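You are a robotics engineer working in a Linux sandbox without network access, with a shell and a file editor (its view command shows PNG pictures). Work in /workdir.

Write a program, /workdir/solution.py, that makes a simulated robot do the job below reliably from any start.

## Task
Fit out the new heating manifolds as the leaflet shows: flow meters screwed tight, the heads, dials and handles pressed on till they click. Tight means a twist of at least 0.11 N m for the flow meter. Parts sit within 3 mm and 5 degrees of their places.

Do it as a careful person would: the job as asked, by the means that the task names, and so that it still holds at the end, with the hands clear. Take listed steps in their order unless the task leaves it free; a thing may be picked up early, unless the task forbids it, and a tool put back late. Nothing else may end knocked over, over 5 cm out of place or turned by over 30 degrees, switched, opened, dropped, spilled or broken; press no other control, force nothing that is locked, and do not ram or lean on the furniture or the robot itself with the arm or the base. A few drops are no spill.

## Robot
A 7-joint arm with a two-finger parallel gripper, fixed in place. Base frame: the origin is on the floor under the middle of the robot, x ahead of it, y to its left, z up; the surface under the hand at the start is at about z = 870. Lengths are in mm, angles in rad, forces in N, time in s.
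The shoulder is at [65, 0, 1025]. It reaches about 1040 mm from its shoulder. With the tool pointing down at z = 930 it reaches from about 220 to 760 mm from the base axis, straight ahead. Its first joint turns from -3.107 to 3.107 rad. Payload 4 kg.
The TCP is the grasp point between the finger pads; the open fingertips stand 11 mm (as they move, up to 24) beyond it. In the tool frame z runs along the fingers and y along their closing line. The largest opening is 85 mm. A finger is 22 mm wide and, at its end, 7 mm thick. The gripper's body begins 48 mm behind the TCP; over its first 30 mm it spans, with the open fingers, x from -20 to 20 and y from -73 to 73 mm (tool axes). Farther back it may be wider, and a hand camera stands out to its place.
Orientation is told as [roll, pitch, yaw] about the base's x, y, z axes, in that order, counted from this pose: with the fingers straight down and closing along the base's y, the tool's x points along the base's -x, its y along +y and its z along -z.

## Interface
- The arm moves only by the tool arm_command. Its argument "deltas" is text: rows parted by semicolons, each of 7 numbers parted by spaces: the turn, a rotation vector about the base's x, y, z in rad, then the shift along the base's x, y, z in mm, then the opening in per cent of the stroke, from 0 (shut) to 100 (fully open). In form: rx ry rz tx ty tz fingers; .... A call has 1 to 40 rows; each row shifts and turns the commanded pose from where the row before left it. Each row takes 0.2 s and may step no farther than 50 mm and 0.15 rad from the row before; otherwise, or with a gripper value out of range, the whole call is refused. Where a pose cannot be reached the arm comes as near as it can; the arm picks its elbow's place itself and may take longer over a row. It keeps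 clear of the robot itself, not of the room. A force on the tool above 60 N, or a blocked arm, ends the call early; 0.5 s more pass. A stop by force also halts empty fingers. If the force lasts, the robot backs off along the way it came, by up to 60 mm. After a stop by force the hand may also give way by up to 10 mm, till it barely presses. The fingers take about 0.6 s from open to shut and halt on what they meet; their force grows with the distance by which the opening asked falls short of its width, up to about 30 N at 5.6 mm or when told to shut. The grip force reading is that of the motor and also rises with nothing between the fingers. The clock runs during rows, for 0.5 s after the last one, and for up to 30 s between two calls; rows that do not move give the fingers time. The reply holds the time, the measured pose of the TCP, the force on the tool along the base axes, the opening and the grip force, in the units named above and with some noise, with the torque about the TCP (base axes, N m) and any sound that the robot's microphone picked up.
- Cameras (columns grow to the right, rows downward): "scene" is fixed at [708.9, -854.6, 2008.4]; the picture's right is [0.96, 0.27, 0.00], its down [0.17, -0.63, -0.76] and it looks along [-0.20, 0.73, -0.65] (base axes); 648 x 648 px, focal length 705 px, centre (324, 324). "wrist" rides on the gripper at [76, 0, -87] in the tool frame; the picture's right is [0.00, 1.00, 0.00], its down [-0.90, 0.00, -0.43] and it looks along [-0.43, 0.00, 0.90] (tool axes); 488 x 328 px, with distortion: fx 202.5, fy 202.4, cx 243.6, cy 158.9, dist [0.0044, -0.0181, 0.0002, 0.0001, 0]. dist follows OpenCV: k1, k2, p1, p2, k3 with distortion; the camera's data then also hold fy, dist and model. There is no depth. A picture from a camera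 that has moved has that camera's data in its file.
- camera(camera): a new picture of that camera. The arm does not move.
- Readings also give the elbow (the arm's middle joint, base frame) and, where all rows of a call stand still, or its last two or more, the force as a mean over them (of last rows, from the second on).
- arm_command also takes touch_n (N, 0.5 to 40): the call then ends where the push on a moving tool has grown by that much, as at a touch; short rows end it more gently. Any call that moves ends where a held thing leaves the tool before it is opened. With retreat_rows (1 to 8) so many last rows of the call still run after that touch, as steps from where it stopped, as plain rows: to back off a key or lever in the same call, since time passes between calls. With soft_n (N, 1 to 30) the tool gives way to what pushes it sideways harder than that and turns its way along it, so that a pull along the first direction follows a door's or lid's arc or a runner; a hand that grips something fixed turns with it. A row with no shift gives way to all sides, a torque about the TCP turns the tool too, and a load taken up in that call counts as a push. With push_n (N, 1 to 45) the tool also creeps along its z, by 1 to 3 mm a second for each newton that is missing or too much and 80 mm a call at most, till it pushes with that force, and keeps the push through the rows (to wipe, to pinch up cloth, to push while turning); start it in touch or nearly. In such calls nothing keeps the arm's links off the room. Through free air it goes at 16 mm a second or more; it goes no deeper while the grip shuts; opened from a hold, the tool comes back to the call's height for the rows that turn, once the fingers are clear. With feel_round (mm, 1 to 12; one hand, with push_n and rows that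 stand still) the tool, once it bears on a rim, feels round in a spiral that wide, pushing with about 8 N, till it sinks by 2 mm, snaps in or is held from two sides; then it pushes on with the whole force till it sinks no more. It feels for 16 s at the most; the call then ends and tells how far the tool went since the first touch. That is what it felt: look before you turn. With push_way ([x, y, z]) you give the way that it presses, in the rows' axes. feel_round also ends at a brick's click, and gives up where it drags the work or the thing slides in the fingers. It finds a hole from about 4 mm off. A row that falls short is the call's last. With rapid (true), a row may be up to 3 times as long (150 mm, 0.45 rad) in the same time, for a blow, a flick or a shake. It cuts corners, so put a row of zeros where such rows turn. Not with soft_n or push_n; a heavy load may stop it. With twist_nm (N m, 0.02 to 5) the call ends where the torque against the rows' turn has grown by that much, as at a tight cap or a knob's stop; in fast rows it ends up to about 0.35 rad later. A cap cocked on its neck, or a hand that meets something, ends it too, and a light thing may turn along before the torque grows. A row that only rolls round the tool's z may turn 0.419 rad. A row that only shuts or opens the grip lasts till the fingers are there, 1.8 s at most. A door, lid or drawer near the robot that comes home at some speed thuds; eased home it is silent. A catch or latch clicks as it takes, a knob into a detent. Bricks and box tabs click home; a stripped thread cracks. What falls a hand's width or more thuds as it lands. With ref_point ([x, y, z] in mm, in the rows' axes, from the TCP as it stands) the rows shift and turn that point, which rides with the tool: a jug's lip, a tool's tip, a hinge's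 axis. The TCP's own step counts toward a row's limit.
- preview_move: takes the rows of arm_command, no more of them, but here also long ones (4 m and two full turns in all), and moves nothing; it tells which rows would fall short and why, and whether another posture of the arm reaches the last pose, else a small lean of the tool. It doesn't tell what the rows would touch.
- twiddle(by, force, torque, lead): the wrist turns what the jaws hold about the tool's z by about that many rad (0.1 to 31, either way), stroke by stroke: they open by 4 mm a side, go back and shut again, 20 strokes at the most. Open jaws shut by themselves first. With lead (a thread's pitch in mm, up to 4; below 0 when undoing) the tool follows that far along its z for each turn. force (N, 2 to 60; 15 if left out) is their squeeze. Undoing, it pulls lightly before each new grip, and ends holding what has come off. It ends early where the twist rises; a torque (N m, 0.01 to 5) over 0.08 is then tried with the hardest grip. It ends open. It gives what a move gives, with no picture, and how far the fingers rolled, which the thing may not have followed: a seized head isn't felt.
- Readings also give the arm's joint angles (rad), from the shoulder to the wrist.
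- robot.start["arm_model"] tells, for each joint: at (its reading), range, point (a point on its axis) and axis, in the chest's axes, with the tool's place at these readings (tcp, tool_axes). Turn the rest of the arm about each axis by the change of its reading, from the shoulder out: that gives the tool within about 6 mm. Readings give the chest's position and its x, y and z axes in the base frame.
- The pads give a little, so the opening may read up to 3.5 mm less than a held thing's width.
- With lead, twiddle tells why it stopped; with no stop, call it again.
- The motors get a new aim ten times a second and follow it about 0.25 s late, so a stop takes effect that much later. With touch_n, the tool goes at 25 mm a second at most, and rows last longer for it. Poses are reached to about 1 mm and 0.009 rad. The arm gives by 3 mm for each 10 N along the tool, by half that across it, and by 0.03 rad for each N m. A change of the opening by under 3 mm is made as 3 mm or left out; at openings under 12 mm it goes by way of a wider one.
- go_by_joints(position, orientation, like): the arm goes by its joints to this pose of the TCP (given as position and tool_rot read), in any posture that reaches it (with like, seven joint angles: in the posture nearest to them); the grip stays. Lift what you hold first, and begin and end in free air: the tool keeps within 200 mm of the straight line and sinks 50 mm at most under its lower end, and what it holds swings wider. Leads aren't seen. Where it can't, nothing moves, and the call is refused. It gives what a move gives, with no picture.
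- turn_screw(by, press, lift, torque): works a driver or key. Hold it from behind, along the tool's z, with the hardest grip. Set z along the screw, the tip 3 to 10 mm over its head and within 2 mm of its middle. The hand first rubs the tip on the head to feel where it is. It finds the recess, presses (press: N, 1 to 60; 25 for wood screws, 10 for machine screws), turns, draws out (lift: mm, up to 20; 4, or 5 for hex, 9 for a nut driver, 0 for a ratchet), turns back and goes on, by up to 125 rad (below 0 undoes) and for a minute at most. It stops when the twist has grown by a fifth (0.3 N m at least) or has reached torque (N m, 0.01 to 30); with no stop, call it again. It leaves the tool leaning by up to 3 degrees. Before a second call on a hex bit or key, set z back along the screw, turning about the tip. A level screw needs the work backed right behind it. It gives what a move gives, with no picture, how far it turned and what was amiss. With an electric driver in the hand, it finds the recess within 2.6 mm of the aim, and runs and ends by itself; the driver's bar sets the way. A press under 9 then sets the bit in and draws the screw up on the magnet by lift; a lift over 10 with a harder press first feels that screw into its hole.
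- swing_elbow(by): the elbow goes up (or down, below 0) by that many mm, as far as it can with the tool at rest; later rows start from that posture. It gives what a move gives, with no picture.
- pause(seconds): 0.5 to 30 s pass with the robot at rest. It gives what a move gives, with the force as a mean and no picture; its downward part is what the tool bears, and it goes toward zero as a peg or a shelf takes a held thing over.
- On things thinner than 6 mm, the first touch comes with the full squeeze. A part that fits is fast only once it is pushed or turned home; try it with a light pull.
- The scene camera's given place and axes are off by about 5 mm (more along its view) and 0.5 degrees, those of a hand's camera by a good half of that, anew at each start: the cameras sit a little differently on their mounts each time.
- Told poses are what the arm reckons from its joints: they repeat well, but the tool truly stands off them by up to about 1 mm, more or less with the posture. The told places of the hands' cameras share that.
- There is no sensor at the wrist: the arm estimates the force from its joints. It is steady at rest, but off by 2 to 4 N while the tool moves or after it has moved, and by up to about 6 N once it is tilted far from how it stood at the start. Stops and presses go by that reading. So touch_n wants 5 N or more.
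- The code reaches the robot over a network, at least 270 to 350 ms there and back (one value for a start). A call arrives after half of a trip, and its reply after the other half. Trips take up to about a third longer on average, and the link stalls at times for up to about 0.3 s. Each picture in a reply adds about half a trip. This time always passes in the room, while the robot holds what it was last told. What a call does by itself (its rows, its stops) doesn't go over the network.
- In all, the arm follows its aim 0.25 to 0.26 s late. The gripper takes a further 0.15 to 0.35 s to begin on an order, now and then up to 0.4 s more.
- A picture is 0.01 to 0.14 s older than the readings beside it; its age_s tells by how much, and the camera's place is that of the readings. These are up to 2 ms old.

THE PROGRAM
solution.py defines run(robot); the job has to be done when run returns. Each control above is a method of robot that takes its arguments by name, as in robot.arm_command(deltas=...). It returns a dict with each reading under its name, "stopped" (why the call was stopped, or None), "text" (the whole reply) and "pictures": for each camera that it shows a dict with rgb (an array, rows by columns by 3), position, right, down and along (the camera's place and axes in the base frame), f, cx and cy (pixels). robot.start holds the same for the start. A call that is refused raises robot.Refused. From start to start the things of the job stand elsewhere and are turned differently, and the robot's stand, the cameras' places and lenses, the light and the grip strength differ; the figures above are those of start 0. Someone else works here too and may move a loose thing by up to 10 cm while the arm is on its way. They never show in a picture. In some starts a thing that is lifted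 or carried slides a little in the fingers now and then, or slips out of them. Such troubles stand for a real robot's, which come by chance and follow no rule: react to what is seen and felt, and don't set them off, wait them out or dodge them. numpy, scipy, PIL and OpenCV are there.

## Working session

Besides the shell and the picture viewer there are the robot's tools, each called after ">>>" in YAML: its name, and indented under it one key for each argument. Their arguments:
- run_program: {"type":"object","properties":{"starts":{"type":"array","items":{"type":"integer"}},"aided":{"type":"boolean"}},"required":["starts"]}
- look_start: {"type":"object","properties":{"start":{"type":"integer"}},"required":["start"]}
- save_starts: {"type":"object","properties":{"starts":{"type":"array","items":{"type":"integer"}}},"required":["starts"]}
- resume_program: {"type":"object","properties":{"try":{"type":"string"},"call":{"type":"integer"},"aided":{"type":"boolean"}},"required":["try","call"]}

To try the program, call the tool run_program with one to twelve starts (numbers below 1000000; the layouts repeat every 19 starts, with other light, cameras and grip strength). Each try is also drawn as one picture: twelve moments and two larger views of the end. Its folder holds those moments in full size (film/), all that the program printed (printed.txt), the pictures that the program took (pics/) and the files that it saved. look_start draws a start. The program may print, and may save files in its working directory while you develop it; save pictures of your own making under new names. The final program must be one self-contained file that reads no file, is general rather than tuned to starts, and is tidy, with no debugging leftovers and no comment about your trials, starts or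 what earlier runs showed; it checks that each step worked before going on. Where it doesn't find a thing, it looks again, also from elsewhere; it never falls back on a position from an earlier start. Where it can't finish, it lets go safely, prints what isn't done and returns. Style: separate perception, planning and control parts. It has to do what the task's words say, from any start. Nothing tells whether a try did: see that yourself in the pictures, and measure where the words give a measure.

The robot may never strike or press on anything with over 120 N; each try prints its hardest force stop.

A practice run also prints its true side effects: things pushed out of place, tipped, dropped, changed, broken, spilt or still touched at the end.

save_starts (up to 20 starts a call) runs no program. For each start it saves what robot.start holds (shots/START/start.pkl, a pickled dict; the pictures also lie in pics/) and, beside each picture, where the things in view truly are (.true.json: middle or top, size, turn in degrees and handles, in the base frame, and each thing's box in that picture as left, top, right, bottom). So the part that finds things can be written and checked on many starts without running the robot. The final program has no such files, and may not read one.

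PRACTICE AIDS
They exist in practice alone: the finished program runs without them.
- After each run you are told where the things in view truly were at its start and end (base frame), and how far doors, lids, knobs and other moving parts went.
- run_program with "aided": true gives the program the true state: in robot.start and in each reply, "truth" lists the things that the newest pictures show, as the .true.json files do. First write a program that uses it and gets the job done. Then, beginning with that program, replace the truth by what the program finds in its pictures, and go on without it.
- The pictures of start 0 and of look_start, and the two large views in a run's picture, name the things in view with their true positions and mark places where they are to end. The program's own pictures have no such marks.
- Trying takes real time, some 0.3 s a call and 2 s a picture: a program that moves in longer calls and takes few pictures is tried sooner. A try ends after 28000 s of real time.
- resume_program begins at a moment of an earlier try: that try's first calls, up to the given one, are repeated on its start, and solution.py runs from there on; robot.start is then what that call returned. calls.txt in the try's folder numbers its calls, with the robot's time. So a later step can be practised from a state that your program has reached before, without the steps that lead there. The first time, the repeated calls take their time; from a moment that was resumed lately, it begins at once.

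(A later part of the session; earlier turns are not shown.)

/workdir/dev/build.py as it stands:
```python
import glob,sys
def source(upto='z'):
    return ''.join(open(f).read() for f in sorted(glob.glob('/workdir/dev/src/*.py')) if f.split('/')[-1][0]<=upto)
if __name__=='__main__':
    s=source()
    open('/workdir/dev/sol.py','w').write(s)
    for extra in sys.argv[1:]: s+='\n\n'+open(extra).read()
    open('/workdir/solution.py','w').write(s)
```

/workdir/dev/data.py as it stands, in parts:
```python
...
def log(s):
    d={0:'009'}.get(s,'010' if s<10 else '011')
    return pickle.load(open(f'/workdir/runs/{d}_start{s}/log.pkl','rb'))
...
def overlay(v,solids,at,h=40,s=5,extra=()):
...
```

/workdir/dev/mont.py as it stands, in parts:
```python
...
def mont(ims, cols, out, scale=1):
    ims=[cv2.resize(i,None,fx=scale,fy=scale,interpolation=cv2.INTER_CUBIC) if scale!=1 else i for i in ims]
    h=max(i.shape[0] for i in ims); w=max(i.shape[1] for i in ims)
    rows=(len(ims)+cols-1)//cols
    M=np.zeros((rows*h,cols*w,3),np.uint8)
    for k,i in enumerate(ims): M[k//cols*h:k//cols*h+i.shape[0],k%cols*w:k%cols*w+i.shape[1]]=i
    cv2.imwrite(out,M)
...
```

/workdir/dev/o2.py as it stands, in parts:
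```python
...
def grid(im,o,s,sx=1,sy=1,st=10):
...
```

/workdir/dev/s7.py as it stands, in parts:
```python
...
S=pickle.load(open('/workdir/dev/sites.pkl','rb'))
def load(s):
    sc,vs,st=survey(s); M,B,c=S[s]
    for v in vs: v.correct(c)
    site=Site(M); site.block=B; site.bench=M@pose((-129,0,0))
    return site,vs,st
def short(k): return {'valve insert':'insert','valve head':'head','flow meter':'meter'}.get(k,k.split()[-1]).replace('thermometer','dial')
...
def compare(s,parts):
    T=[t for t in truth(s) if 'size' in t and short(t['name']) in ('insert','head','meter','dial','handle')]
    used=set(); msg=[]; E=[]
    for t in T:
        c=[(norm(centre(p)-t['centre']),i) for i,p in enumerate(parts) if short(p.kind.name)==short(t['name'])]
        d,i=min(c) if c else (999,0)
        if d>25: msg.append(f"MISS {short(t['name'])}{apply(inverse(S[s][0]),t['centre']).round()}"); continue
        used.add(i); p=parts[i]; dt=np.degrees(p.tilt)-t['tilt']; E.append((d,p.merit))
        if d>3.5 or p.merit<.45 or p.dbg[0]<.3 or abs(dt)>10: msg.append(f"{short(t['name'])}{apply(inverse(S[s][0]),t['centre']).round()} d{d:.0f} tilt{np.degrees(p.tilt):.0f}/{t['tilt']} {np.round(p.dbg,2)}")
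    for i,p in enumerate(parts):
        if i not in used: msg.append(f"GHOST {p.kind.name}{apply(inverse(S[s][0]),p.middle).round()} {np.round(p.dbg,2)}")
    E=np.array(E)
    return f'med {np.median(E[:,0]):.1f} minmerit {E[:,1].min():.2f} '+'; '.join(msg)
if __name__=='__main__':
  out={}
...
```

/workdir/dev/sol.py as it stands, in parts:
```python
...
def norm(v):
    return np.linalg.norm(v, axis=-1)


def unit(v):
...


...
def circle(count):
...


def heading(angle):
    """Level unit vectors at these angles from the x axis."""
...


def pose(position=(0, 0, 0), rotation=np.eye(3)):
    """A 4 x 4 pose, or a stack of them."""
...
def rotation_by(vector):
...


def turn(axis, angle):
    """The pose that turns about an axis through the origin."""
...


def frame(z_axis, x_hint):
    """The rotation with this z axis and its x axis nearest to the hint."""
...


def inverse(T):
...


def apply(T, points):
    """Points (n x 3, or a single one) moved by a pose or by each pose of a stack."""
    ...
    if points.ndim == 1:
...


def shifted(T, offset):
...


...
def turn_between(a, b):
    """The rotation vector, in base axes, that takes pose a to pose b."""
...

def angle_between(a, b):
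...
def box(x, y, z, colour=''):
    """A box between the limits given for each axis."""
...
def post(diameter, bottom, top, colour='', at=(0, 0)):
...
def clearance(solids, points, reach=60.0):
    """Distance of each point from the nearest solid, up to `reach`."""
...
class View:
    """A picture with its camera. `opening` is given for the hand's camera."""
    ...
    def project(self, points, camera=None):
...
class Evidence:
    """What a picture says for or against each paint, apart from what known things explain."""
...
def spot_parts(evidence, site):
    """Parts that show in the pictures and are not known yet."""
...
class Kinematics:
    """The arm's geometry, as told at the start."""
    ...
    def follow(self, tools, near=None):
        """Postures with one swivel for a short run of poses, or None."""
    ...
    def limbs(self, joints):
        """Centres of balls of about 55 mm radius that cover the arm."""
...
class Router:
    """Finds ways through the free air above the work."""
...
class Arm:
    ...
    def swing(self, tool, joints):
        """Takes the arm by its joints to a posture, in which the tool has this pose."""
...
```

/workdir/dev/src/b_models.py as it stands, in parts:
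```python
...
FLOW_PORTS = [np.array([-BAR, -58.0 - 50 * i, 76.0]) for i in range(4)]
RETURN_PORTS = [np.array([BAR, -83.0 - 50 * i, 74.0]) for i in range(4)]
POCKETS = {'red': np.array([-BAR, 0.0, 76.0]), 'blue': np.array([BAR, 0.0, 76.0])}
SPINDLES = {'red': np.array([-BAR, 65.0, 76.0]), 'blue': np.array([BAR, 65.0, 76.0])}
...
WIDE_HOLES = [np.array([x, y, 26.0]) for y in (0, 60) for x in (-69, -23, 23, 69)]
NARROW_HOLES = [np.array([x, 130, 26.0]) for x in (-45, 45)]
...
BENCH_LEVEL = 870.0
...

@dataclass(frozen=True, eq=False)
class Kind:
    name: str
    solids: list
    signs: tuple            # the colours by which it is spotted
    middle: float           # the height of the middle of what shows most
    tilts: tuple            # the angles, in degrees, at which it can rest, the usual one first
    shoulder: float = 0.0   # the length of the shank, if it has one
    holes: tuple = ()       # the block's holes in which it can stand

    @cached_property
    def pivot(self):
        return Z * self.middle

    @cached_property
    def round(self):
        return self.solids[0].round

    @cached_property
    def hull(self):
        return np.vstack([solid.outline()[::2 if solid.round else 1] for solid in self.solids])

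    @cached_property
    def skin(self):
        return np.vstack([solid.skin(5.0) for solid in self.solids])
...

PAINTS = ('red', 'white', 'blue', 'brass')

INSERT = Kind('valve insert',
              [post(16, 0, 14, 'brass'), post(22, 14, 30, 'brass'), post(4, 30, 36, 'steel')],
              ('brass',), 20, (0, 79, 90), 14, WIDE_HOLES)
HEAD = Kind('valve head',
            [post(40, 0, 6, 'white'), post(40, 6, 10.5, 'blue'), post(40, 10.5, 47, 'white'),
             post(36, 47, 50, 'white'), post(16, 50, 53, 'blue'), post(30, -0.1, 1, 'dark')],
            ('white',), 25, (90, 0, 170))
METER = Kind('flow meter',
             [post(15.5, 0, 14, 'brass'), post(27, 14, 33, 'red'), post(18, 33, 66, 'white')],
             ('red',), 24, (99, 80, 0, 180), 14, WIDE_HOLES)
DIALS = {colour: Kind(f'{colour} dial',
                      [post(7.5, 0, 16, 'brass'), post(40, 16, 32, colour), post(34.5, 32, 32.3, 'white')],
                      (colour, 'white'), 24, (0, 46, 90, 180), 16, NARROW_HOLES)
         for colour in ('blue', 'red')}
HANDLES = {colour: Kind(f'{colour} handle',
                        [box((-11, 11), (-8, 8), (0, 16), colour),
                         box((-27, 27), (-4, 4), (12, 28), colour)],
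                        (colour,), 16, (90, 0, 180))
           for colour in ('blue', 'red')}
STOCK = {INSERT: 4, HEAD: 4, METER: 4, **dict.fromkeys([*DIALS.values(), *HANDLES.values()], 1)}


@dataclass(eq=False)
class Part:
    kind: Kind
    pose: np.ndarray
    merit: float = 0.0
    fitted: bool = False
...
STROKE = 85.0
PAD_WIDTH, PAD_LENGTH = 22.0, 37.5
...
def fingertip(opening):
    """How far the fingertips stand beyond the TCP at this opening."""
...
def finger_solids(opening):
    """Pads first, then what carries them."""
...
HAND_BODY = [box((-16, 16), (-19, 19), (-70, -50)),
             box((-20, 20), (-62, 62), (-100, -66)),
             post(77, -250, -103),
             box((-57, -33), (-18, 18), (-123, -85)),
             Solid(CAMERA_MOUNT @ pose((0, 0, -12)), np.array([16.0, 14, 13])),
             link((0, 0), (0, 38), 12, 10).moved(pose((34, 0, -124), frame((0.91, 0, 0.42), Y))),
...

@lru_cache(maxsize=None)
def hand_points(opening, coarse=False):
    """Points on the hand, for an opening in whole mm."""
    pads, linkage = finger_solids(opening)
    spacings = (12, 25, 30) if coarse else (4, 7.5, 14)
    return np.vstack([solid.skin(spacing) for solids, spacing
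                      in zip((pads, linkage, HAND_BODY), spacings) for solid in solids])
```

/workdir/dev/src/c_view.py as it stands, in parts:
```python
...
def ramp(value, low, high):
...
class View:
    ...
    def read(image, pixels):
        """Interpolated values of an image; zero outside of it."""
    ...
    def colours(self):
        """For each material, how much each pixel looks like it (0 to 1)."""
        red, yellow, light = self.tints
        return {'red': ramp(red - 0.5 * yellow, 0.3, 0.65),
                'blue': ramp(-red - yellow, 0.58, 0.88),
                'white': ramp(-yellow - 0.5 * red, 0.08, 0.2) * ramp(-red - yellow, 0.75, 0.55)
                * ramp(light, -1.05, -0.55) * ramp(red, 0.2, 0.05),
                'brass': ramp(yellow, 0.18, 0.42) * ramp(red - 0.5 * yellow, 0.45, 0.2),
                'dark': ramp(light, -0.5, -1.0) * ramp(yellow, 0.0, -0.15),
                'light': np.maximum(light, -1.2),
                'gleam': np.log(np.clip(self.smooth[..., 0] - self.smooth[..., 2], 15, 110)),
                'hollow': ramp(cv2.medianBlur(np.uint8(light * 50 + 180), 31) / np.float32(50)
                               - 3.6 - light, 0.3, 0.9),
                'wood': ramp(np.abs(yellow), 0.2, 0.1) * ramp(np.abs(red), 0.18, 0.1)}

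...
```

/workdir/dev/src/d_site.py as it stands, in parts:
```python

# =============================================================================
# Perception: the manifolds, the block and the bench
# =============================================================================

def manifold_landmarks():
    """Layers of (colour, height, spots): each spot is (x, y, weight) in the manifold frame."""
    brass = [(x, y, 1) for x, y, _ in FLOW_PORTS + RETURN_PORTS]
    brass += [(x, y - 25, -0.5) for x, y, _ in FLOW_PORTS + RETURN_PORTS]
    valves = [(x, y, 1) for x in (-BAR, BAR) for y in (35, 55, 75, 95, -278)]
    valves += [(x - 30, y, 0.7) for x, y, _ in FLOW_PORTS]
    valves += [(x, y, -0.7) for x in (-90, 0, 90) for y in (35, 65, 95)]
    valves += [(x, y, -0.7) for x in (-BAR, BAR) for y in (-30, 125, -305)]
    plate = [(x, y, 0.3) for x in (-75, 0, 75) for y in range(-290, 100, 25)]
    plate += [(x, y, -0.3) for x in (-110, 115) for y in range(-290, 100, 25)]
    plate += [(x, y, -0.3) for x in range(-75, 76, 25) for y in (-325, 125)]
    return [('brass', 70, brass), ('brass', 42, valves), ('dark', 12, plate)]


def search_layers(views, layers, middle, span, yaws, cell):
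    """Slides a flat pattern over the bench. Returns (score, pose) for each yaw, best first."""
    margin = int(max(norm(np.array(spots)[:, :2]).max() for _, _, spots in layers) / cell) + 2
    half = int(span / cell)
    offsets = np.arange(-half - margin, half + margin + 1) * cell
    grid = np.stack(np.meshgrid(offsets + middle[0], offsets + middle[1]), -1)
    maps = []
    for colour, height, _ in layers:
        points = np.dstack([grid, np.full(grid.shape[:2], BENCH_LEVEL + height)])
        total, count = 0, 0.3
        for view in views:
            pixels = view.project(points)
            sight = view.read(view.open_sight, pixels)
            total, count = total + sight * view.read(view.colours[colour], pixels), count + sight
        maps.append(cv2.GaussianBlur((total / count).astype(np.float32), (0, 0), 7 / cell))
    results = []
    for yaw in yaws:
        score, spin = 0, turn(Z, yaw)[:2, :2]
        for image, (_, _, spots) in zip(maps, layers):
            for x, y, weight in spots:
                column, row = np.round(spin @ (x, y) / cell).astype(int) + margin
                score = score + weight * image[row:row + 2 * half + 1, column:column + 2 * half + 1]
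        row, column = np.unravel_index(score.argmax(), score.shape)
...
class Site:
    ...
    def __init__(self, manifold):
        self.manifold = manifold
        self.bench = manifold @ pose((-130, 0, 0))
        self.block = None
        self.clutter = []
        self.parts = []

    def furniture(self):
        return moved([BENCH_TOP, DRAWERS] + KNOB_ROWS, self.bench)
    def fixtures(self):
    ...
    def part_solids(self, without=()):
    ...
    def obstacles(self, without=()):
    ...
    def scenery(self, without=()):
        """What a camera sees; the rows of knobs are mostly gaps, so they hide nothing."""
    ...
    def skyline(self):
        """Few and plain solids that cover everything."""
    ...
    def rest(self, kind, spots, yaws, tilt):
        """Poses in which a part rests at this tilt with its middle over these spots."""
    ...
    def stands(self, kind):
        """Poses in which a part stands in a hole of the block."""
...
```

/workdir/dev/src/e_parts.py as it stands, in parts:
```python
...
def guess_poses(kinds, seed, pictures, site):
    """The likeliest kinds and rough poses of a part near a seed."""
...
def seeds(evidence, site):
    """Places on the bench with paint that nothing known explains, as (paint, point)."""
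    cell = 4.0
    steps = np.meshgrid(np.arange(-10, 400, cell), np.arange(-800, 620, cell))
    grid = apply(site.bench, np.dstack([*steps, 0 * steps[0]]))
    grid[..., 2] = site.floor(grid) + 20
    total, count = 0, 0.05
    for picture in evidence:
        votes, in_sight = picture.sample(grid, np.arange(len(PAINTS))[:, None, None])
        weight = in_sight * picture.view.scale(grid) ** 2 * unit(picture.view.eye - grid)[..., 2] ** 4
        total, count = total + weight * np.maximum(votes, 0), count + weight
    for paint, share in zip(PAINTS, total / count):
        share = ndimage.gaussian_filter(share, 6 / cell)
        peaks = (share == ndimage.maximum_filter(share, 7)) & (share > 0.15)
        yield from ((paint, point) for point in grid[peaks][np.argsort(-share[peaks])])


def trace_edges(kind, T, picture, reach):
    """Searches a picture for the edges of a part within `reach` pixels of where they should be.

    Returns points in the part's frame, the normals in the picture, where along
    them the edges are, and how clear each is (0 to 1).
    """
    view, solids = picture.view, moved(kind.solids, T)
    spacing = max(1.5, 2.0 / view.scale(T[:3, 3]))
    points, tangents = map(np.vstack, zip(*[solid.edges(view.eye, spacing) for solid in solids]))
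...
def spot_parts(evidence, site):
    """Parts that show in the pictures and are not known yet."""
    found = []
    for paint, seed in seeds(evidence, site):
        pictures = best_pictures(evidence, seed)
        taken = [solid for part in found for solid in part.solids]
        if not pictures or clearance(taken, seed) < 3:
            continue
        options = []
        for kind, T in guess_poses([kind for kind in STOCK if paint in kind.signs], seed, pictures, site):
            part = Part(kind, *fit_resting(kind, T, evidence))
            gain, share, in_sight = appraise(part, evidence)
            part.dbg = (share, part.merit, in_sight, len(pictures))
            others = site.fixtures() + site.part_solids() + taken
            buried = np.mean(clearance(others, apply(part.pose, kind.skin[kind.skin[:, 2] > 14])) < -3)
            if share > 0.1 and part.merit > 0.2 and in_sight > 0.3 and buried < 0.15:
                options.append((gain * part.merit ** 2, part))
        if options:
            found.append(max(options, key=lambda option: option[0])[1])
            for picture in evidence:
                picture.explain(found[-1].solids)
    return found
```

```bash
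cd /workdir && export OMP_NUM_THREADS=1; python3 - <<'E'
s=open('dev/src/c_view.py').read()
s=s.replace("ramp(light, -1.05, -0.55)","(ramp(light, -1.6, -1.1) + ramp(light, -0.9, -0.5)) / 2")
open('dev/src/c_view.py','w').write(s)
s=open('dev/src/b_models.py').read()
s=s.replace("PAINTS = ('red', 'white', 'blue', 'brass')","PAINTS = ('red', 'blue', 'white', 'brass')")
open('dev/src/b_models.py','w').write(s)
s=open('dev/src/e_parts.py').read()
a=s.index('    for paint, share in zip(PAINTS, total'); b=s.index('def trace_edges(')
s=s[:a]+'''    shares = ndimage.gaussian_filter(total / count, (0, 6 / cell, 6 / cell))
    nearby = ndimage.maximum_filter(shares, (1, 9, 9)) > 0.12
    for share in shares:
        peaks = np.argwhere((share == ndimage.maximum_filter(share, 7)) & (share > 0.15))
        for row, column in sorted(peaks, key=lambda cell: -share[tuple(cell)]):
            yield set(itertools.compress(PAINTS, nearby[:, row, column])), grid[row, column]


'''+s[b:]
s=s.replace("as (paint, point).","as (paints, point).").replace("for paint, seed in seeds","for paints, seed in seeds")
s=s.replace("        for kind, T in guess_poses([kind for kind in STOCK if paint in kind.signs], seed, pictures, site):","        kinds = [kind for kind in STOCK if paints & set(kind.signs)]\n        for kind, T in guess_poses(kinds, seed, pictures, site):")
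s=s.replace("if share > 0.1 and part.merit > 0.2 and","if share > 0.05 and part.merit > 0.36 and")
open('dev/src/e_parts.py','w').write(s)
E
sed -i 's/ or p.dbg\[0\]<.3//; s/d>3.5 or/d>4.5 or/' dev/s7.py; python3 dev/build.py; (python3 dev/s7.py "range(10)" > /tmp/o1 &  python3 dev/s7.py "range(10,19)" > /tmp/o2; wait); cat /tmp/o1 /tmp/o2
```

```text
0 0.6+3.3s med 2.2 minmerit 0.70 insert[-44. 360.  10.] d1 tilt89/79 [0.72 0.75 0.97 4.  ]
1 0.7+3.6s med 1.5 minmerit 0.41 insert[-103.  217.   18.] d6 tilt79/0 [0.35 0.41 0.67 4.  ]; MISS head[ -58. -577.   20.]; handle[ 177. -458.    8.] d11 tilt179/90 [0.64 0.45 1.   2.  ]
2 0.4+3.1s med 1.4 minmerit 0.41 insert[-106.  130.   17.] d7 tilt81/0 [0.06 0.44 0.8  4.  ]; head[ -71. -552.   19.] d7 tilt6/90 [0.51 0.41 0.86 2.  ]
3 0.4+3.7s med 1.3 minmerit 0.37 head[ -16. -479.   19.] d5 tilt168/90 [0.41 0.37 0.95 4.  ]; head[ 119. -321.   19.] d5 tilt89/90 [0.58 0.45 0.89 4.  ]
4 0.4+3.7s med 1.6 minmerit 0.47 MISS insert[-105.  328.   17.]; insert[-100.  233.   17.] d8 tilt90/0 [0.36 0.47 0.65 4.  ]
5 0.4+4.2s med 1.9 minmerit 0.61 meter[-107.  193.   12.] d4 tilt82/99 [0.18 0.64 0.65 3.  ]
6 0.5+3.5s med 1.3 minmerit 0.39 head[ 196. -432.   20.] d5 tilt94/90 [0.63 0.5  1.   2.  ]; head[ -77. -494.   20.] d11 tilt172/90 [0.62 0.49 0.9  3.  ]; dial[-33. 171.  25.] d15 tilt46/0 [0.34 0.39 1.   4.  ]
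7 0.4+3.7s med 1.3 minmerit 0.71 MISS head[-112. -286.   19.]; GHOST red dial[-64. -31.  32.] [0.19 0.37 0.34 4.  ]
8 0.4+3.6s med 2.3 minmerit 0.45 head[ 137. -511.   20.] d6 tilt89/90 [0.56 0.45 0.88 2.  ]
9 0.4+3.5s med 1.5 minmerit 0.37 head[ 209. -495.   20.] d7 tilt83/90 [0.52 0.37 0.81 2.  ]
10 0.6+3.6s med 2.1 minmerit 0.61 insert[-95. 123.  16.] d5 tilt1/0 [0.27 0.67 0.84 2.  ]; handle[ 229. -385.    6.] d6 tilt0/90 [0.77 0.61 1.   2.  ]
11 0.7+3.7s med 1.3 minmerit 0.42 insert[-101.   82.   17.] d7 tilt91/0 [0.21 0.48 0.92 3.  ]; meter[-107.  226.   12.] d3 tilt83/99 [0.39 0.55 0.83 4.  ]; meter[-110.    4.   15.] d3 tilt92/82 [0.09 0.66 0.79 4.  ]; meter[-113.  153.   12.] d7 tilt100/99 [0.05 0.42 0.41 4.  ]
12 0.4+3.2s med 1.7 minmerit 0.74 
13 0.4+4.0s med 1.6 minmerit 0.38 head[ -82. -366.   19.] d9 tilt89/90 [0.41 0.38 0.93 3.  ]; head[ 182. -528.   19.] d5 tilt90/90 [0.58 0.43 0.89 2.  ]; GHOST red dial[ 34. 136.  18.] [0.41 0.37 0.73 4.  ]
14 0.4+3.1s med 1.6 minmerit 0.43 MISS insert[-106.   -2.   17.]; MISS meter[  -8. -145.   24.]; head[   9. -445.   19.] d4 tilt93/90 [0.41 0.43 1.   4.  ]; GHOST red handle[  -7. -156.   24.] [0.24 0.49 0.82 4.  ]
15 0.4+3.5s med 1.0 minmerit 0.55 insert[-100.  330.   17.] d7 tilt90/0 [0.26 0.55 0.73 3.  ]; GHOST red handle[ 179. -275.    7.] [0.79 0.89 0.95 4.  ]
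16 0.4+3.4s med 1.7 minmerit 0.55 MISS dial[-111.   59.   19.]
17 0.4+4.0s med 1.6 minmerit 0.63 insert[-107.  172.   18.] d11 tilt90/0 [0.34 0.66 0.64 3.  ]
18 0.4+3.6s med 1.7 minmerit 0.67 MISS insert[-99.  61.  18.]; MISS insert[-99. 119.  18.]; MISS head[-125.  -75.   20.]
```

```bash
cd /workdir && export OMP_NUM_THREADS=1; python3 - <<'E'
s=open('dev/src/e_parts.py').read()
a=s.index('    for share in shares:'); b=s.index('def trace_edges(')
s=s[:a]+'''    shares[PAINTS.index('brass')] *= 0.45
    share = shares.max(0)
    peaks = np.argwhere((share == ndimage.maximum_filter(share, 5)) & (share > 0.1))
    for row, column in sorted(peaks, key=lambda cell: -share[tuple(cell)]):
        yield set(itertools.compress(PAINTS, nearby[:, row, column])), grid[row, column]


'''+s[b:]
s=s.replace("        if not pictures or clearance(taken, seed) < 3:","        if not pictures or not paints or clearance(taken, seed) < 6:")
open('dev/src/e_parts.py','w').write(s)
E
python3 dev/build.py; (python3 dev/s7.py "range(10)" > /tmp/o1 &  python3 dev/s7.py "range(10,19)" > /tmp/o2; wait); cat /tmp/o1 /tmp/o2
cat > dev/s10.py <<'E'
from s7 import *
site,vs,st=load(1)
L=pickle.load(open('/workdir/runs/005_start1/log.pkl','rb'))
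V=[View(r['pictures']['wrist'],85,S[1][2]) for t,r in L][:25]
ims=[]
for tgt in ((0,-160,38),(0,60,38),(0,235,26)):
    P=apply(site.manifold,tgt)
    c=[v for v in V if v.read(v.open_sight,v.project(P)[None])[0]>0 and norm(v.project(P)-(244,130))<110]
    c.sort(key=lambda v:angle_between(v.eye-P,Z)+norm(v.eye-P)/300)
    for v in (c[0],c[min(3,len(c)-1)]): ims.append(overlay(v,site.fixtures(),P,*((84,3) if tgt[1]<200 else (126,2))))
mont(ims,3,'/workdir/dev/a.png')
E
python3 dev/s10.py
```

```text
0 0.7+3.8s med 2.2 minmerit 0.70 insert[-44. 360.  10.] d1 tilt89/79 [0.72 0.75 0.97 4.  ]
1 0.7+3.4s med 1.5 minmerit 0.41 insert[-103.  217.   18.] d6 tilt79/0 [0.35 0.41 0.67 4.  ]; MISS head[ -58. -577.   20.]; handle[ 177. -458.    8.] d11 tilt179/90 [0.64 0.45 1.   2.  ]
2 0.4+3.1s med 1.3 minmerit 0.44 insert[-106.  130.   17.] d7 tilt81/0 [0.06 0.44 0.8  4.  ]
3 0.4+3.7s med 1.2 minmerit 0.76 GHOST blue dial[ -65. -236.   32.] [0.23 0.42 0.32 2.  ]
4 0.4+3.4s med 1.6 minmerit 0.47 MISS insert[-105.  328.   17.]; insert[-100.  233.   17.] d8 tilt90/0 [0.36 0.47 0.65 4.  ]
5 0.4+4.3s med 1.9 minmerit 0.61 meter[-107.  193.   12.] d4 tilt82/99 [0.18 0.64 0.65 3.  ]
6 0.4+3.4s med 1.1 minmerit 0.39 dial[-33. 171.  25.] d15 tilt46/0 [0.34 0.39 1.   4.  ]
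7 0.4+3.4s med 1.3 minmerit 0.70 MISS head[-112. -286.   19.]; GHOST red dial[-64. -31.  32.] [0.19 0.37 0.34 4.  ]
8 0.4+3.7s med 2.3 minmerit 0.70 MISS dial[-63. 395.  16.]
9 0.4+3.4s med 1.5 minmerit 0.42 head[ 209. -495.   20.] d3 tilt88/90 [0.71 0.42 0.86 3.  ]
10 0.6+4.2s med 2.1 minmerit 0.61 insert[-95. 123.  16.] d5 tilt1/0 [0.27 0.67 0.84 2.  ]; handle[ 229. -385.    6.] d6 tilt0/90 [0.77 0.61 1.   2.  ]
11 0.8+3.9s med 1.3 minmerit 0.42 insert[-101.   82.   17.] d7 tilt91/0 [0.21 0.48 0.92 3.  ]; meter[-107.  226.   12.] d3 tilt83/99 [0.39 0.55 0.83 4.  ]; MISS meter[-110.    4.   15.]; meter[-113.  153.   12.] d7 tilt100/99 [0.05 0.42 0.41 4.  ]
12 0.4+3.5s med 1.7 minmerit 0.41 head[ 163. -476.   19.] d2 tilt86/90 [0.42 0.41 1.   2.  ]
13 0.4+4.3s med 1.5 minmerit 0.71 
14 0.4+3.8s med 1.4 minmerit 0.67 MISS insert[-106.   -2.   17.]; MISS meter[  -8. -145.   24.]; GHOST red handle[  -7. -156.   24.] [0.24 0.49 0.82 4.  ]
15 0.4+3.8s med 1.0 minmerit 0.55 insert[-100.  330.   17.] d7 tilt90/0 [0.26 0.55 0.73 3.  ]; GHOST red handle[ 179. -275.    7.] [0.79 0.89 0.95 4.  ]
16 0.4+3.9s med 1.7 minmerit 0.61 MISS dial[-111.   59.   19.]
17 0.4+4.6s med 1.6 minmerit 0.63 insert[-107.  172.   18.] d11 tilt90/0 [0.34 0.66 0.64 3.  ]
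18 0.4+3.8s med 1.7 minmerit 0.68 MISS insert[-99.  61.  18.]; MISS insert[-99. 119.  18.]; MISS head[-125.  -75.   20.]
```

View /workdir/dev/a.png

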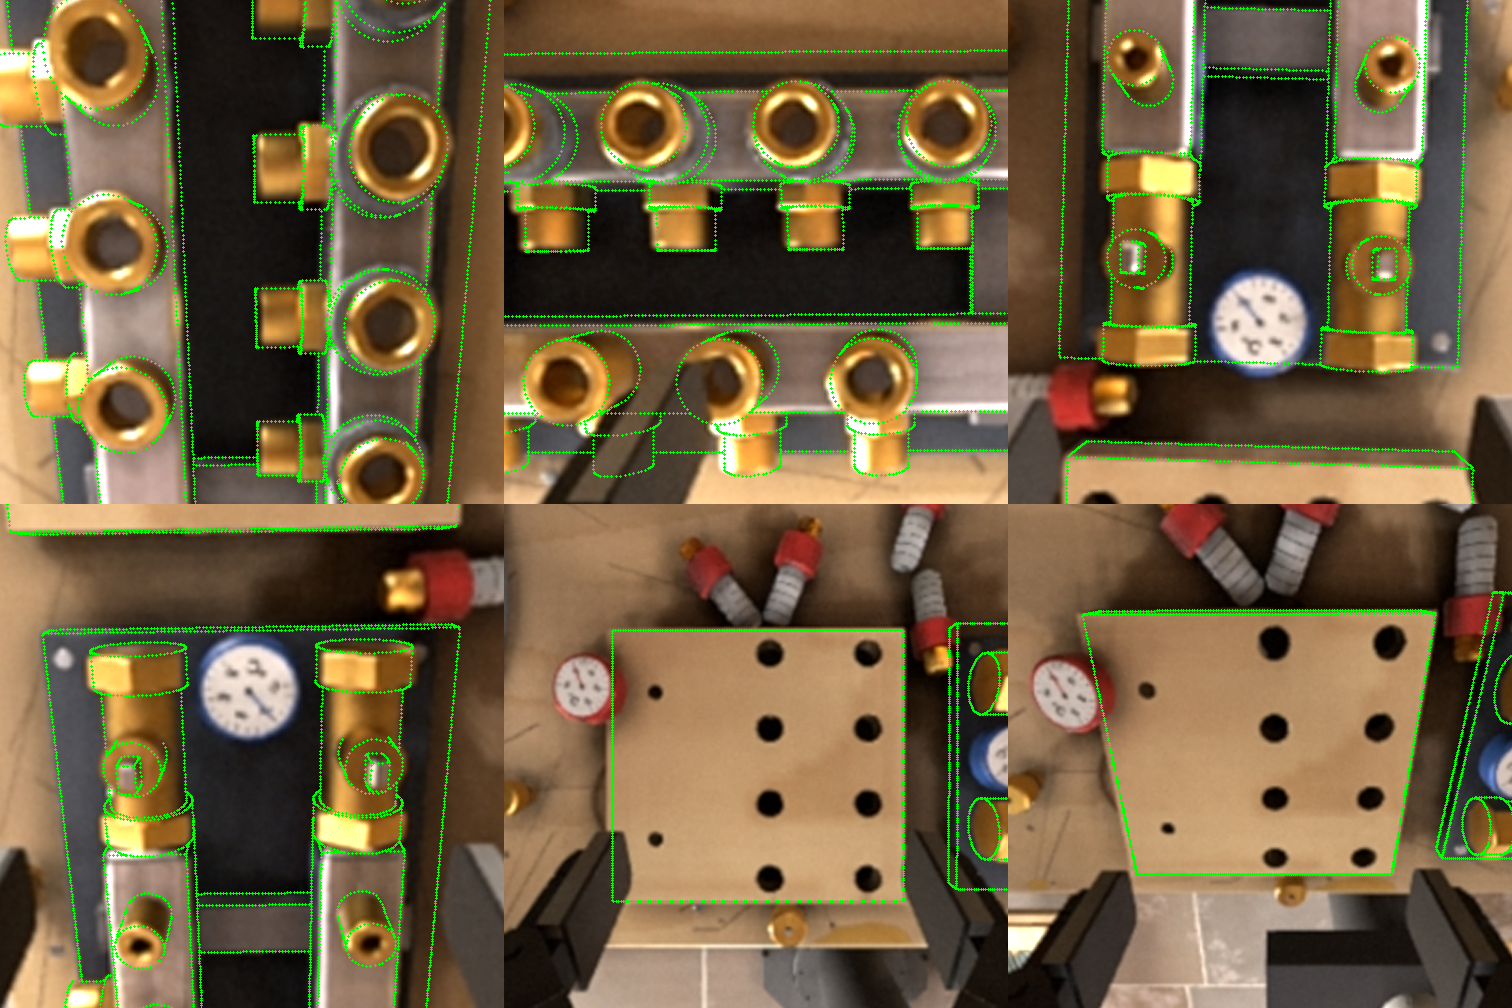

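```bash
cd /workdir && export OMP_NUM_THREADS=1
python3 - <<'E'
s=open('dev/src/b_models.py').read()
a=s.index('@dataclass(frozen=True, eq=False)\nclass Kind'); b=s.index('    @cached_property\n    def pivot')
s=s[:a]+'''@dataclass(frozen=True, eq=False)
class Waist:
    """A stretch of a part that the pads can take between them."""
    width: float
    low: float
    high: float
    across: tuple = (1, 0, 0)
    cost: float = 0.0


@dataclass(frozen=True, eq=False)
class Kind:
    name: str
    solids: list
    signs: tuple            # the colours by which it is spotted
    middle: float           # the height of the middle of what shows most
    tilts: tuple            # the angles, in degrees, at which it can rest, the usual one first
    waists: tuple           # the first one is taken for fitting
    tips: float             # the height of the fingertips in that grip
    shoulder: float = 0.0   # the length of the shank, if it has one
    holes: tuple = ()       # the block's holes in which it can stand

'''+s[b:]
a=s.index("INSERT = Kind("); b=s.index("STOCK = ")
s=s[:a]+'''INSERT = Kind('valve insert',
              [post(16, 0, 14, 'brass'), post(22, 14, 30, 'brass'), post(4, 30, 36, 'steel')],
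              signs=('brass',), middle=20, tilts=(0, 79, 90),
              waists=(Waist(22, 14, 30),), tips=17.5, shoulder=14, holes=WIDE_HOLES)
HEAD = Kind('valve head',
            [post(40, 0, 6, 'white'), post(40, 6, 10.5, 'blue'), post(40, 10.5, 47, 'white'),
             post(36, 47, 50, 'white'), post(16, 50, 53, 'blue'), post(30, -0.1, 1, 'dark')],
            signs=('white',), middle=25, tilts=(90, 0, 170), waists=(Waist(40, 1, 47),), tips=20)
METER = Kind('flow meter',
             [post(15.5, 0, 14, 'brass'), post(27, 14, 33, 'red'), post(18, 33, 66, 'white')],
             signs=('red',), middle=24, tilts=(99, 80, 0, 180),
             waists=(Waist(27, 14, 33), Waist(18, 34, 66, cost=0.8)), tips=23,
             shoulder=14, holes=WIDE_HOLES)
DIALS = {colour: Kind(f'{colour} dial',
                      [post(7.5, 0, 16, 'brass'), post(40, 16, 32, colour),
                       post(34.5, 32, 32.3, 'white')],
                      signs=(colour, 'white'), middle=24, tilts=(0, 46, 90, 180),
                      waists=(Waist(40, 16, 32), Waist(7.5, 0, 15, cost=2.0)), tips=19.5,
                      shoulder=16, holes=NARROW_HOLES)
         for colour in ('blue', 'red')}
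HANDLES = {colour: Kind(f'{colour} handle',
                        [box((-11, 11), (-8, 8), (0, 16), colour),
                         box((-27, 27), (-4, 4), (12, 28), colour)],
                        signs=(colour,), middle=16, tilts=(90, 0, 180),
                        waists=(Waist(16, 0, 16, across=(0, 1, 0)), Waist(54, 12, 28)), tips=5)
           for colour in ('blue', 'red')}
'''+s[b:]
a=s.index('@lru_cache(maxsize=None)\ndef hand_points')
s=s[:a]+'''@lru_cache(maxsize=None)
def hand_points(opening, coarse=False):
    """Points on the hand at an opening in whole mm, and the berth that each should be given."""
    spacings = (14, 30, 35) if coarse else (4, 7.5, 16)
    groups = [np.vstack([solid.skin(spacing) for solid in solids])
              for solids, spacing in zip((*finger_solids(opening), HAND_BODY), spacings)]
    return np.vstack(groups), np.repeat((0.0, 1.0, 6.0), [len(group) for group in groups])
'''
open('dev/src/b_models.py','w').write(s)

s=open('dev/src/d_site.py').read()
s=s.replace("        self.parts = []\n","        self.parts = []\n        self.bare = np.zeros((0, 3))\n")
open('dev/src/d_site.py','w').write(s)

open('dev/src/h_grasp.py','w').write('''

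# =============================================================================
# Planning: grips, and where to take a part with each
# =============================================================================

@dataclass(frozen=True, eq=False)
class Grip:
    """The tool's pose in a part's frame."""
    tool: np.ndarray
    width: float
    cost: float = 0.0
    fitting: bool = False

    @property
    def slant(self):
        """The angle between the fingers and the way in which the part goes on."""
        return angle_between(self.tool[:3, 2], -Z)


def pads_at(spot, approach, across, width, depth, aside=0.0):
    """The tool's pose with a spot between the pads, `depth` behind the fingertips."""
    axes = frame(approach, np.cross(across, approach))
    return pose(spot, axes) @ pose((-aside, 0, depth - fingertip(width)))


@lru_cache(maxsize=None)
def grips_for(kind):
    """Ways to hold a part, apart from turning it about its own axis."""
    grips = []
    for waist, side in itertools.product(kind.waists, (1, -1)):
        across = side * np.array(waist.across, float)
        line = np.outer(np.arange(waist.low + 0.5, waist.high), Z)
        if waist is kind.waists[0]:
            grips.append(Grip(pads_at(Z * kind.tips, -Z, across, waist.width, 0), waist.width, 0, True))
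        middles = line.mean(0) + np.outer((0,) if len(line) < 25 else (-9, 0, 9), Z)
        for middle, slant, depth, aside in itertools.product(
                middles, np.radians(np.arange(0, 181, 15)), (3, 6.5, 10.5, 16), (-5, 0, 5)):
            approach = rotation_by(np.abs(across) * slant) @ -Z
            tool = pads_at(middle, approach, across, waist.width, depth, aside)
            x, _, z = apply(inverse(tool), line).T
            inset = np.minimum(PAD_WIDTH / 2 - np.abs(x), fingertip(waist.width) - z)
            held = np.sum(ramp(inset, 1, 5) * (z > fingertip(waist.width) - PAD_LENGTH))
            if held > 4:
                lever = norm(line[inset > 1].mean(0) - kind.pivot)
                grips.append(Grip(tool, waist.width, waist.cost + 12 / held + lever / 40))
    if kind.round:
        length = kind.hull[:, 2].max()
        for side, depth, aside in itertools.product((Z, -Z), (3, 6.5, 10.5), (-5, 0, 5)):
            tool = pads_at(Z * length / 2, -Y, side, length, depth, aside)
            grips.append(Grip(tool, length, 1.0 + 5 / depth + abs(aside) / 8))

    def fits(grip):
        points, berths = hand_points(int(grip.width + 2))
        return np.all(clearance(kind.solids, apply(grip.tool, points), 8.0) > berths)

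    return [grip for grip in grips if fits(grip)]


@dataclass(eq=False)
class Landing:
    """Where a held part is to go. `manner` is 'fit', 'hole' or 'flat'."""
    pose: np.ndarray
    manner: str
    cost: float
    path: np.ndarray = None
    posture: np.ndarray = None


@dataclass(eq=False)
class Pick:
    """How a part is taken. The path runs from free air, by way of a pose close by, to the grip."""
    grip: Grip
    opening: int
    path: np.ndarray
    way_out: np.ndarray
    posture: np.ndarray
    landing: Landing
    cost: float


def gap_cost(gap):
    """The risk of passing this close to something."""
    return np.where(gap > 0.3, 6 * np.exp(-gap / 2.2), np.inf)


class Planner:
    """Chooses how to take a part, and where to put it so that it comes nearer to being fitted."""

    TRANSFER = 3.0      # the cost of one more pick
    STANDOFF = 45.0
    RELEASE = 9         # how much wider than a part the fingers open to let it go

    def __init__(self, kinematics, site, router):
        self.kinematics, self.site, self.router = kinematics, site, router

    @staticmethod
    def gaps(solids, tools, opening, coarse=False):
        points, berths = hand_points(int(min(opening, STROKE)), coarse)
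        return (clearance(solids, apply(tools, points), 16.0) - berths).min(-1)

    def cargo(self, kind, grip):
        """Points on the hand and on what it holds, in the tool frame."""
        return np.vstack([hand_points(int(grip.width), True)[0], apply(inverse(grip.tool), kind.hull)])

    def aloft(self, tool, points):
        """The pose straight above this one from which the arm may swing."""
        tools = shifted(tool, np.outer(np.arange(0, 200, 10), Z))
        roofs = [solid for solid in self.site.skyline() if solid.half[2] < 200]
        clear = clearance(roofs, apply(tools, points), 30.0).min(-1) > self.router.MARGIN + 2
        return tools[clear.argmax()] if clear.any() else tools[-1]

    def free_spots(self, part):
        """A few bare places on the bench, far from everything and easy to reach, with their costs."""
        spots = self.site.bare
        room = clearance(self.site.obstacles([part])[1:], spots + Z * 15, 110.0)
        radius = norm((spots - self.kinematics.shoulder)[:, :2])
        cost = (110 - room) / 40 + np.abs(radius - 520) / 150 + norm(spots - part.middle) / 900
        chosen = []
        for i in np.argsort(cost):
            if room[i] > 48 and all(norm(spots[i] - spots[j]) > 70 for j in chosen):
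                chosen.append(i)
        return spots[chosen[:6]], cost[chosen[:6]]

    def rests(self, part, seat):
        """Poses in which the part could be left, as (poses, manner, costs)."""
        kind, spins = part.kind, turn(Z, circle(24))
        options = [((seat @ spins)[::1 if kind.round else 12], 'fit', 0.0)]
        others = self.site.part_solids([part])
        for stand in self.site.stands(kind):
            crowding = 60 - clearance(others, apply(stand, kind.pivot))
            if crowding < 28:
                options.append((stand @ spins, 'hole', self.TRANSFER + crowding / 15))
        for spot, cost in zip(*self.free_spots(part)):
            shaky = 0 if not kind.holes else 2.5 if kind.solids[0].half[0] > 5 else 5
            options.append((self.site.rest(kind, spot, circle(24), 0), 'flat',
                            self.TRANSFER + 0.4 * cost + shaky))
            lying = self.site.rest(kind, spot, circle(12), np.radians(kind.lying))
            options.append((np.concatenate([lying, lying @ turn(Z, np.pi)]), 'flat',
                            2 * self.TRANSFER + 1.5 + 0.4 * cost))
        poses = np.concatenate([poses for poses, _, _ in options])
        manners = np.concatenate([[manner] * len(poses) for poses, manner, _ in options])
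        costs = np.concatenate([[cost] * len(poses) for poses, _, cost in options])
        return poses, manners, costs + np.where(manners == 'fit', 0, self.next_strain(kind, poses))

    def next_strain(self, kind, poses):
        """How awkward it will be to take the part on from each of these rests."""
        slants = np.where(poses[:, 2, 2] > 0.9, 0, np.pi / 4)
        tools = [poses @ turn(Z, spin) @ turn(X, slants) @ pads_at(kind.pivot, -Z, side, 30, 8)
                 for spin in (0, np.pi) for side in (X, -X)]
        tools = np.array(tools)
        ease = self.kinematics.ease(tools)
        ease[tools[..., 2, 2] > -0.4] = np.inf
        ease += gap_cost(self.gaps(self.site.furniture()[1:], tools, 50, True))
        return ease.min(0)

    def landing(self, part, grip, rests, limit=np.inf):
        """The best place to take a part to in this grip, or None."""
        poses, manners, costs = rests
        tools = poses @ grip.tool
        lean = angle_between(tools[:, :3, 2], -Z)
        costs = costs + 2.5 * np.maximum(lean - 0.7, 0) + 0.3 * lean + 0.4 * (tools[:, 2, 0] < -0.3)
        usable = (costs < limit) & (lean < 1.45) & (np.abs(tools[:, 2, 1]) < 0.3)
        usable &= (manners != 'fit') | grip.fitting
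        if not usable.any():
            return None
        poses, manners, tools, costs = poses[usable], manners[usable], tools[usable], costs[usable]
        costs = costs + self.kinematics.ease(tools)
        solids, best = self.site.obstacles([part]), None
        order = np.argsort(costs)[:np.sum(costs < limit)]
        for batch in np.array_split(order, len(order) // 16 + 1):
            batch = batch[costs[batch] < limit]
            batch = batch[self.gaps(solids, tools[batch], grip.width + self.RELEASE, True) > 0]
            gaps = self.gaps(solids, tools[batch], grip.width + self.RELEASE)
            for cost, i in sorted(zip(costs[batch] + gap_cost(gaps), batch)):
                if cost < limit:
                    near = shifted(tools[i], Z * (self.STANDOFF - 10))
                    path = np.array([self.aloft(near, self.cargo(part.kind, grip)), near, tools[i]])
                    joints = self.run_in(path, solids, grip.width + self.RELEASE)
                    if joints is not None:
                        best, limit = Landing(poses[i], manners[i], cost, path, joints), cost
        return best

    def run_in(self, path, solids, opening):
        """The posture in which to begin a path, or None if the path can't be run."""
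        steps = np.concatenate([np.linspace(path[0], path[1], 4), np.linspace(path[1], path[2], 3)[1:]])
        joints = self.kinematics.follow(steps)
        if joints is None or self.gaps(solids, steps[:-1], opening, True).min() < 0.3:
            return None
        if clearance(solids, self.kinematics.limbs(joints), 80.0).min() < 62:
            return None
        if clearance([self.kinematics.column], apply(steps, hand_points(85, True)[0])).min() < 15:
            return None
        return joints[0]

    def way_in(self, part, tool, opening, solids):
        """The direction from which the open hand comes best, and the gap on that way."""
        ways = np.array([-tool[:3, 2], Z])
        tools = shifted(tool, ways[:, None] * np.array([7, 15, 25, 36, self.STANDOFF])[:, None])
        gaps = self.gaps(solids, tools, opening).min(1)
        gaps[self.gaps(part.solids, tools, opening).min(1) < 1] = 0
        choice = np.argmax(np.minimum(gaps, 6) + (0.5, 0))
        return ways[choice], gaps[choice]

    def way_out(self, part, tool, width, solids):
        """The direction in which the held part comes free best, and how deep it rubs on that way."""
        if part.tilt < 0.15 and any(norm((part.pose - T)[:3, 3]) < 5 for T in self.site.stands(part.kind)):
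            return Z, 0.0
        ways = np.vstack([Z, unit(Z + heading(circle(8)) * 0.5), unit(Z + heading(circle(8)) * 1.3)])
        moves = ways[:, None] * np.array([4, 9, 15, 23, 33, self.STANDOFF])[:, None]
        skin = apply(part.pose, part.kind.skin)
        touching = np.minimum(clearance(solids, skin, 5.0), 1.5)
        rubs = (touching - clearance(solids, skin + moves[:, :, None], 5.0)).max((1, 2))
        rubs = np.maximum(rubs, 1 - self.gaps(solids, shifted(tool, moves), width, True).min(1))
        choice = np.argmin(np.maximum(rubs, 0) + 2.5 * (1 - ways[:, 2]))
        return ways[choice], max(rubs[choice], 0)

    def pick(self, part, seat, shunned=()):
        """The best way to take a part on toward its seat, or None."""
        kind, grips = part.kind, grips_for(part.kind)
        rests = self.rests(part, seat)
        solids = self.site.obstacles([part])
        spins = part.pose @ turn(Z, circle(36 if kind.round else 2))
        tools = (spins[:, None] @ np.array([grip.tool for grip in grips])).reshape(-1, 4, 4)
        numbers = np.tile(np.arange(len(grips)), len(spins))
        lean = angle_between(tools[:, :3, 2], -Z)
        usable = (lean < 1.2) & (np.abs(tools[:, 2, 1]) < 0.5) & (tools[:, 2, 3] > BENCH_LEVEL)
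        tools, numbers, lean = tools[usable], numbers[usable], lean[usable]
        costs = np.array([grip.cost for grip in grips])[numbers] + self.kinematics.ease(tools)
        costs += 2.5 * np.maximum(lean - 0.7, 0) + 0.3 * lean + 2 * np.abs(tools[:, 2, 1])
        costs += 0.4 * (tools[:, 2, 0] < -0.3)
        for tool in shunned:
            costs += 2 * (norm(turn_between(tool, tools)) < 0.3) * (norm((tools - tool)[:, :3, 3]) < 15)
        bounds = costs + np.array([self.least_onward(grip) for grip in grips])[numbers]

        best, limit, landings = None, 30.0, {}
        order = np.argsort(bounds)[:np.sum(bounds < limit)]
        for batch in np.array_split(order, len(order) // 60 + 1):
            options = self.clear_grips(batch[bounds[batch] < limit], tools, numbers, grips, solids)
            for risk, i, opening in sorted(options, key=lambda option: option[0] + bounds[option[1]]):
                if bounds[i] + risk >= limit - 0.1:
                    break
                grip = grips[numbers[i]]
                if grip not in landings:
                    landings[grip] = self.landing(part, grip, rests, limit - grip.cost)
                if landings[grip] is None or costs[i] + risk + landings[grip].cost >= limit - 0.1:
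                    continue
                way_in, gap = self.way_in(part, tools[i], opening, solids)
                way_out, rub = self.way_out(part, tools[i], grip.width, solids)
                cost = costs[i] + risk + landings[grip].cost + 0.5 * gap_cost(gap) + 0.6 * rub
                if cost < limit:
                    near = shifted(tools[i], way_in * self.STANDOFF)
                    path = np.array([self.aloft(near, hand_points(opening, True)[0]), near, tools[i]])
                    joints = self.run_in(path, solids, opening)
                    if joints is not None:
                        best = Pick(grip, opening, path, way_out, joints, landings[grip], cost)
                        limit = cost
        return best

    def least_onward(self, grip):
        """A lower bound on the cost of what follows a pick in this grip."""
        if grip.fitting:
            return 0.0
        standing = self.TRANSFER + 2.5 * max(grip.slant - 0.7, 0) + 0.3 * grip.slant
        return standing if grip.slant < 1.45 else 2 * self.TRANSFER + 1.5

    def clear_grips(self, batch, tools, numbers, grips, solids):
        """Those of a batch of tool poses that touch nothing, as (risk, index, opening)."""
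        options = []
        widths = np.array([grips[number].width for number in numbers[batch]])
        for width in set(widths):
            group = batch[widths == width]
            group = group[self.gaps(solids, tools[group], width, True) > 0]
            shut = self.gaps(solids, tools[group], width)
            group, shut = group[shut > 0.3], shut[shut > 0.3]
            for play, risk in ((16, 0.0), (9, 0.5), (5, 1.8)):
                opening = int(min(width + play, STROKE))
                risks = risk + gap_cost(np.minimum(shut, self.gaps(solids, tools[group], opening)))
                options += [(r, i, opening) for r, i in zip(risks, group) if np.isfinite(r)]
                better = risks > risk + 0.6
                group, shut = group[better], shut[better]
        return options
''')
s=open('dev/src/b_models.py').read()
s=s.replace('''    @cached_property
    def round(self):''','''    @cached_property
    def lying(self):
        """The tilt at which it lies on its side."""
        return next(tilt for tilt in self.tilts if 60 < tilt < 120)

    @cached_property
    def round(self):''')
open('dev/src/b_models.py','w').write(s)
E
python3 dev/build.py; cat > dev/s11.py <<'E'
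from s7 import *
K={k.name:k for k in STOCK}
def seat_for(kind,site):
    M=site.manifold
    if kind is INSERT: return M@pose(RETURN_PORTS[1]-Z*14)
    if kind is HEAD: return M@pose(RETURN_PORTS[1]-Z*6)
    if kind is METER: return M@pose(FLOW_PORTS[1]-Z*14)
    c=kind.name.split()[0]
    if 'dial' in kind.name: return M@pose(POCKETS[c]-Z*16)
    return M@pose(SPINDLES[c]-Z*10)@turn(Z,np.pi/2)
F=pickle.load(open('/workdir/dev/found_all.pkl','rb'))
def setup(s):
    site,vs,st=load(s); site.parts=[Part(K[n],T) for n,T in F[s]]
    g=np.array([(x,y,0) for x in range(80,320,30) for y in range(-640,360,30)],float); site.bare=apply(site.bench,g)
    kin=Kinematics(st); return site,kin,Planner(kin,site,Router(kin,site))
if __name__=='__main__':
  for s in eval(sys.argv[1]):
    site,kin,pl=setup(s); out=[]
    for p in sorted(site.parts,key=lambda p:list(STOCK).index(p.kind)):
        t=time.time(); k=pl.pick(p,seat_for(p.kind,site)); t=time.time()-t
        tag=f"{short(p.kind.name)}{np.degrees(p.tilt):.0f}"
        if k is None: out.append(f"{tag}{apply(inverse(site.manifold),p.middle).round()} NONE {t:.1f}s"); continue
        if len(sys.argv)>2 or k.cost>10.5 or t>4: out.append(f"{tag}{apply(inverse(site.manifold),p.middle)[:2].round()} c{k.cost:.1f} w{k.grip.width:.0f}/{k.opening} sl{np.degrees(k.grip.slant):.0f} {k.landing.manner}{np.degrees(angle_between(k.landing.pose[:3,2],Z)):.0f} {t:.1f}s")
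    print(s,'; '.join(out),flush=True)
E
python3 - <<'E'
import sys; sys.path.insert(0,'dev')
from s7 import *
out={}
for s in range(19):
    site,vs,st=load(s); ev=[Evidence(v,site.scenery()) for v in vs]
    out[s]=[(p.kind.name,p.pose) for p in spot_parts(ev,site)]
pickle.dump(out,open('dev/found_all.pkl','wb'))
for k in STOCK: print(k.name,len(grips_for(k)),[g.fitting for g in grips_for(k)].count(True))
E
python3 dev/s11.py "[1,12]" v
```

```text
valve insert 328 2
valve head 944 2
flow meter 760 2
blue dial 370 2
red dial 370 2
blue handle 618 2
red handle 618 2
1 insert1[119. -37.] c0.9 w22/38 sl0 fit0 0.3s; insert3[-26. 392.] c1.0 w22/38 sl0 fit0 0.2s; insert79[-105.  215.] c10.8 w22/38 sl60 hole0 1.0s; insert1[-111.  -14.] c1.0 w22/38 sl0 fit0 0.2s; head91[ -71. -335.] c7.3 w40/56 sl75 flat0 0.8s; head90[  63. -406.] c6.5 w40/56 sl45 flat0 1.3s; head90[ -24. -479.] c6.2 w40/56 sl45 flat0 0.7s; meter97[127. 209.] c10.0 w27/43 sl75 hole0 1.6s; meter100[ 75. 122.] c12.4 w18/34 sl90 flat99 0.7s; meter96[116. 265.] c10.1 w27/43 sl90 flat99 1.3s; meter98[164. 128.] c9.8 w27/43 sl75 hole0 1.2s; dial5[-1. 87.] c0.2 w40/56 sl0 fit0 0.3s; dial6[ 40. 335.] c2.0 w40/56 sl0 fit0 0.3s; handle90[  71. -644.    8.] NONE 0.2s; handle179[ 174. -450.   13.] NONE 0.3s
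12 insert2[ 32. 133.  21.] NONE 0.7s; insert3[175. 178.] c5.3 w22/38 sl0 hole0 4.3s; insert3[230. -15.] c9.2 w22/38 sl15 flat0 1.3s; insert3[157.  38.] c1.0 w22/38 sl0 fit0 0.2s; head90[ 174. -212.] c7.8 w40/56 sl60 flat0 1.5s; head90[  22. -508.] c7.4 w40/56 sl75 flat0 0.9s; head90[ -56. -583.] c6.4 w40/56 sl75 flat0 1.1s; head86[ 164. -476.] c5.8 w40/56 sl45 flat0 1.1s; meter97[170. 323.] c13.3 w27/43 sl90 flat99 0.5s; meter99[ 4. 12. 26.] NONE 0.5s; meter101[ -5. 105.] c14.1 w27/36 sl120 flat99 1.2s; meter98[-71. 109.] c13.3 w27/43 sl105 flat99 1.2s; dial178[-63. 396.] c13.5 w40/56 sl135 flat90 1.1s; dial1[201. 261.] c5.9 w40/56 sl15 hole0 0.9s; handle91[ 100. -295.    7.] NONE 0.1s; handle97[ 181. -314.] c15.5 w54/70 sl105 flat90 0.2s
```

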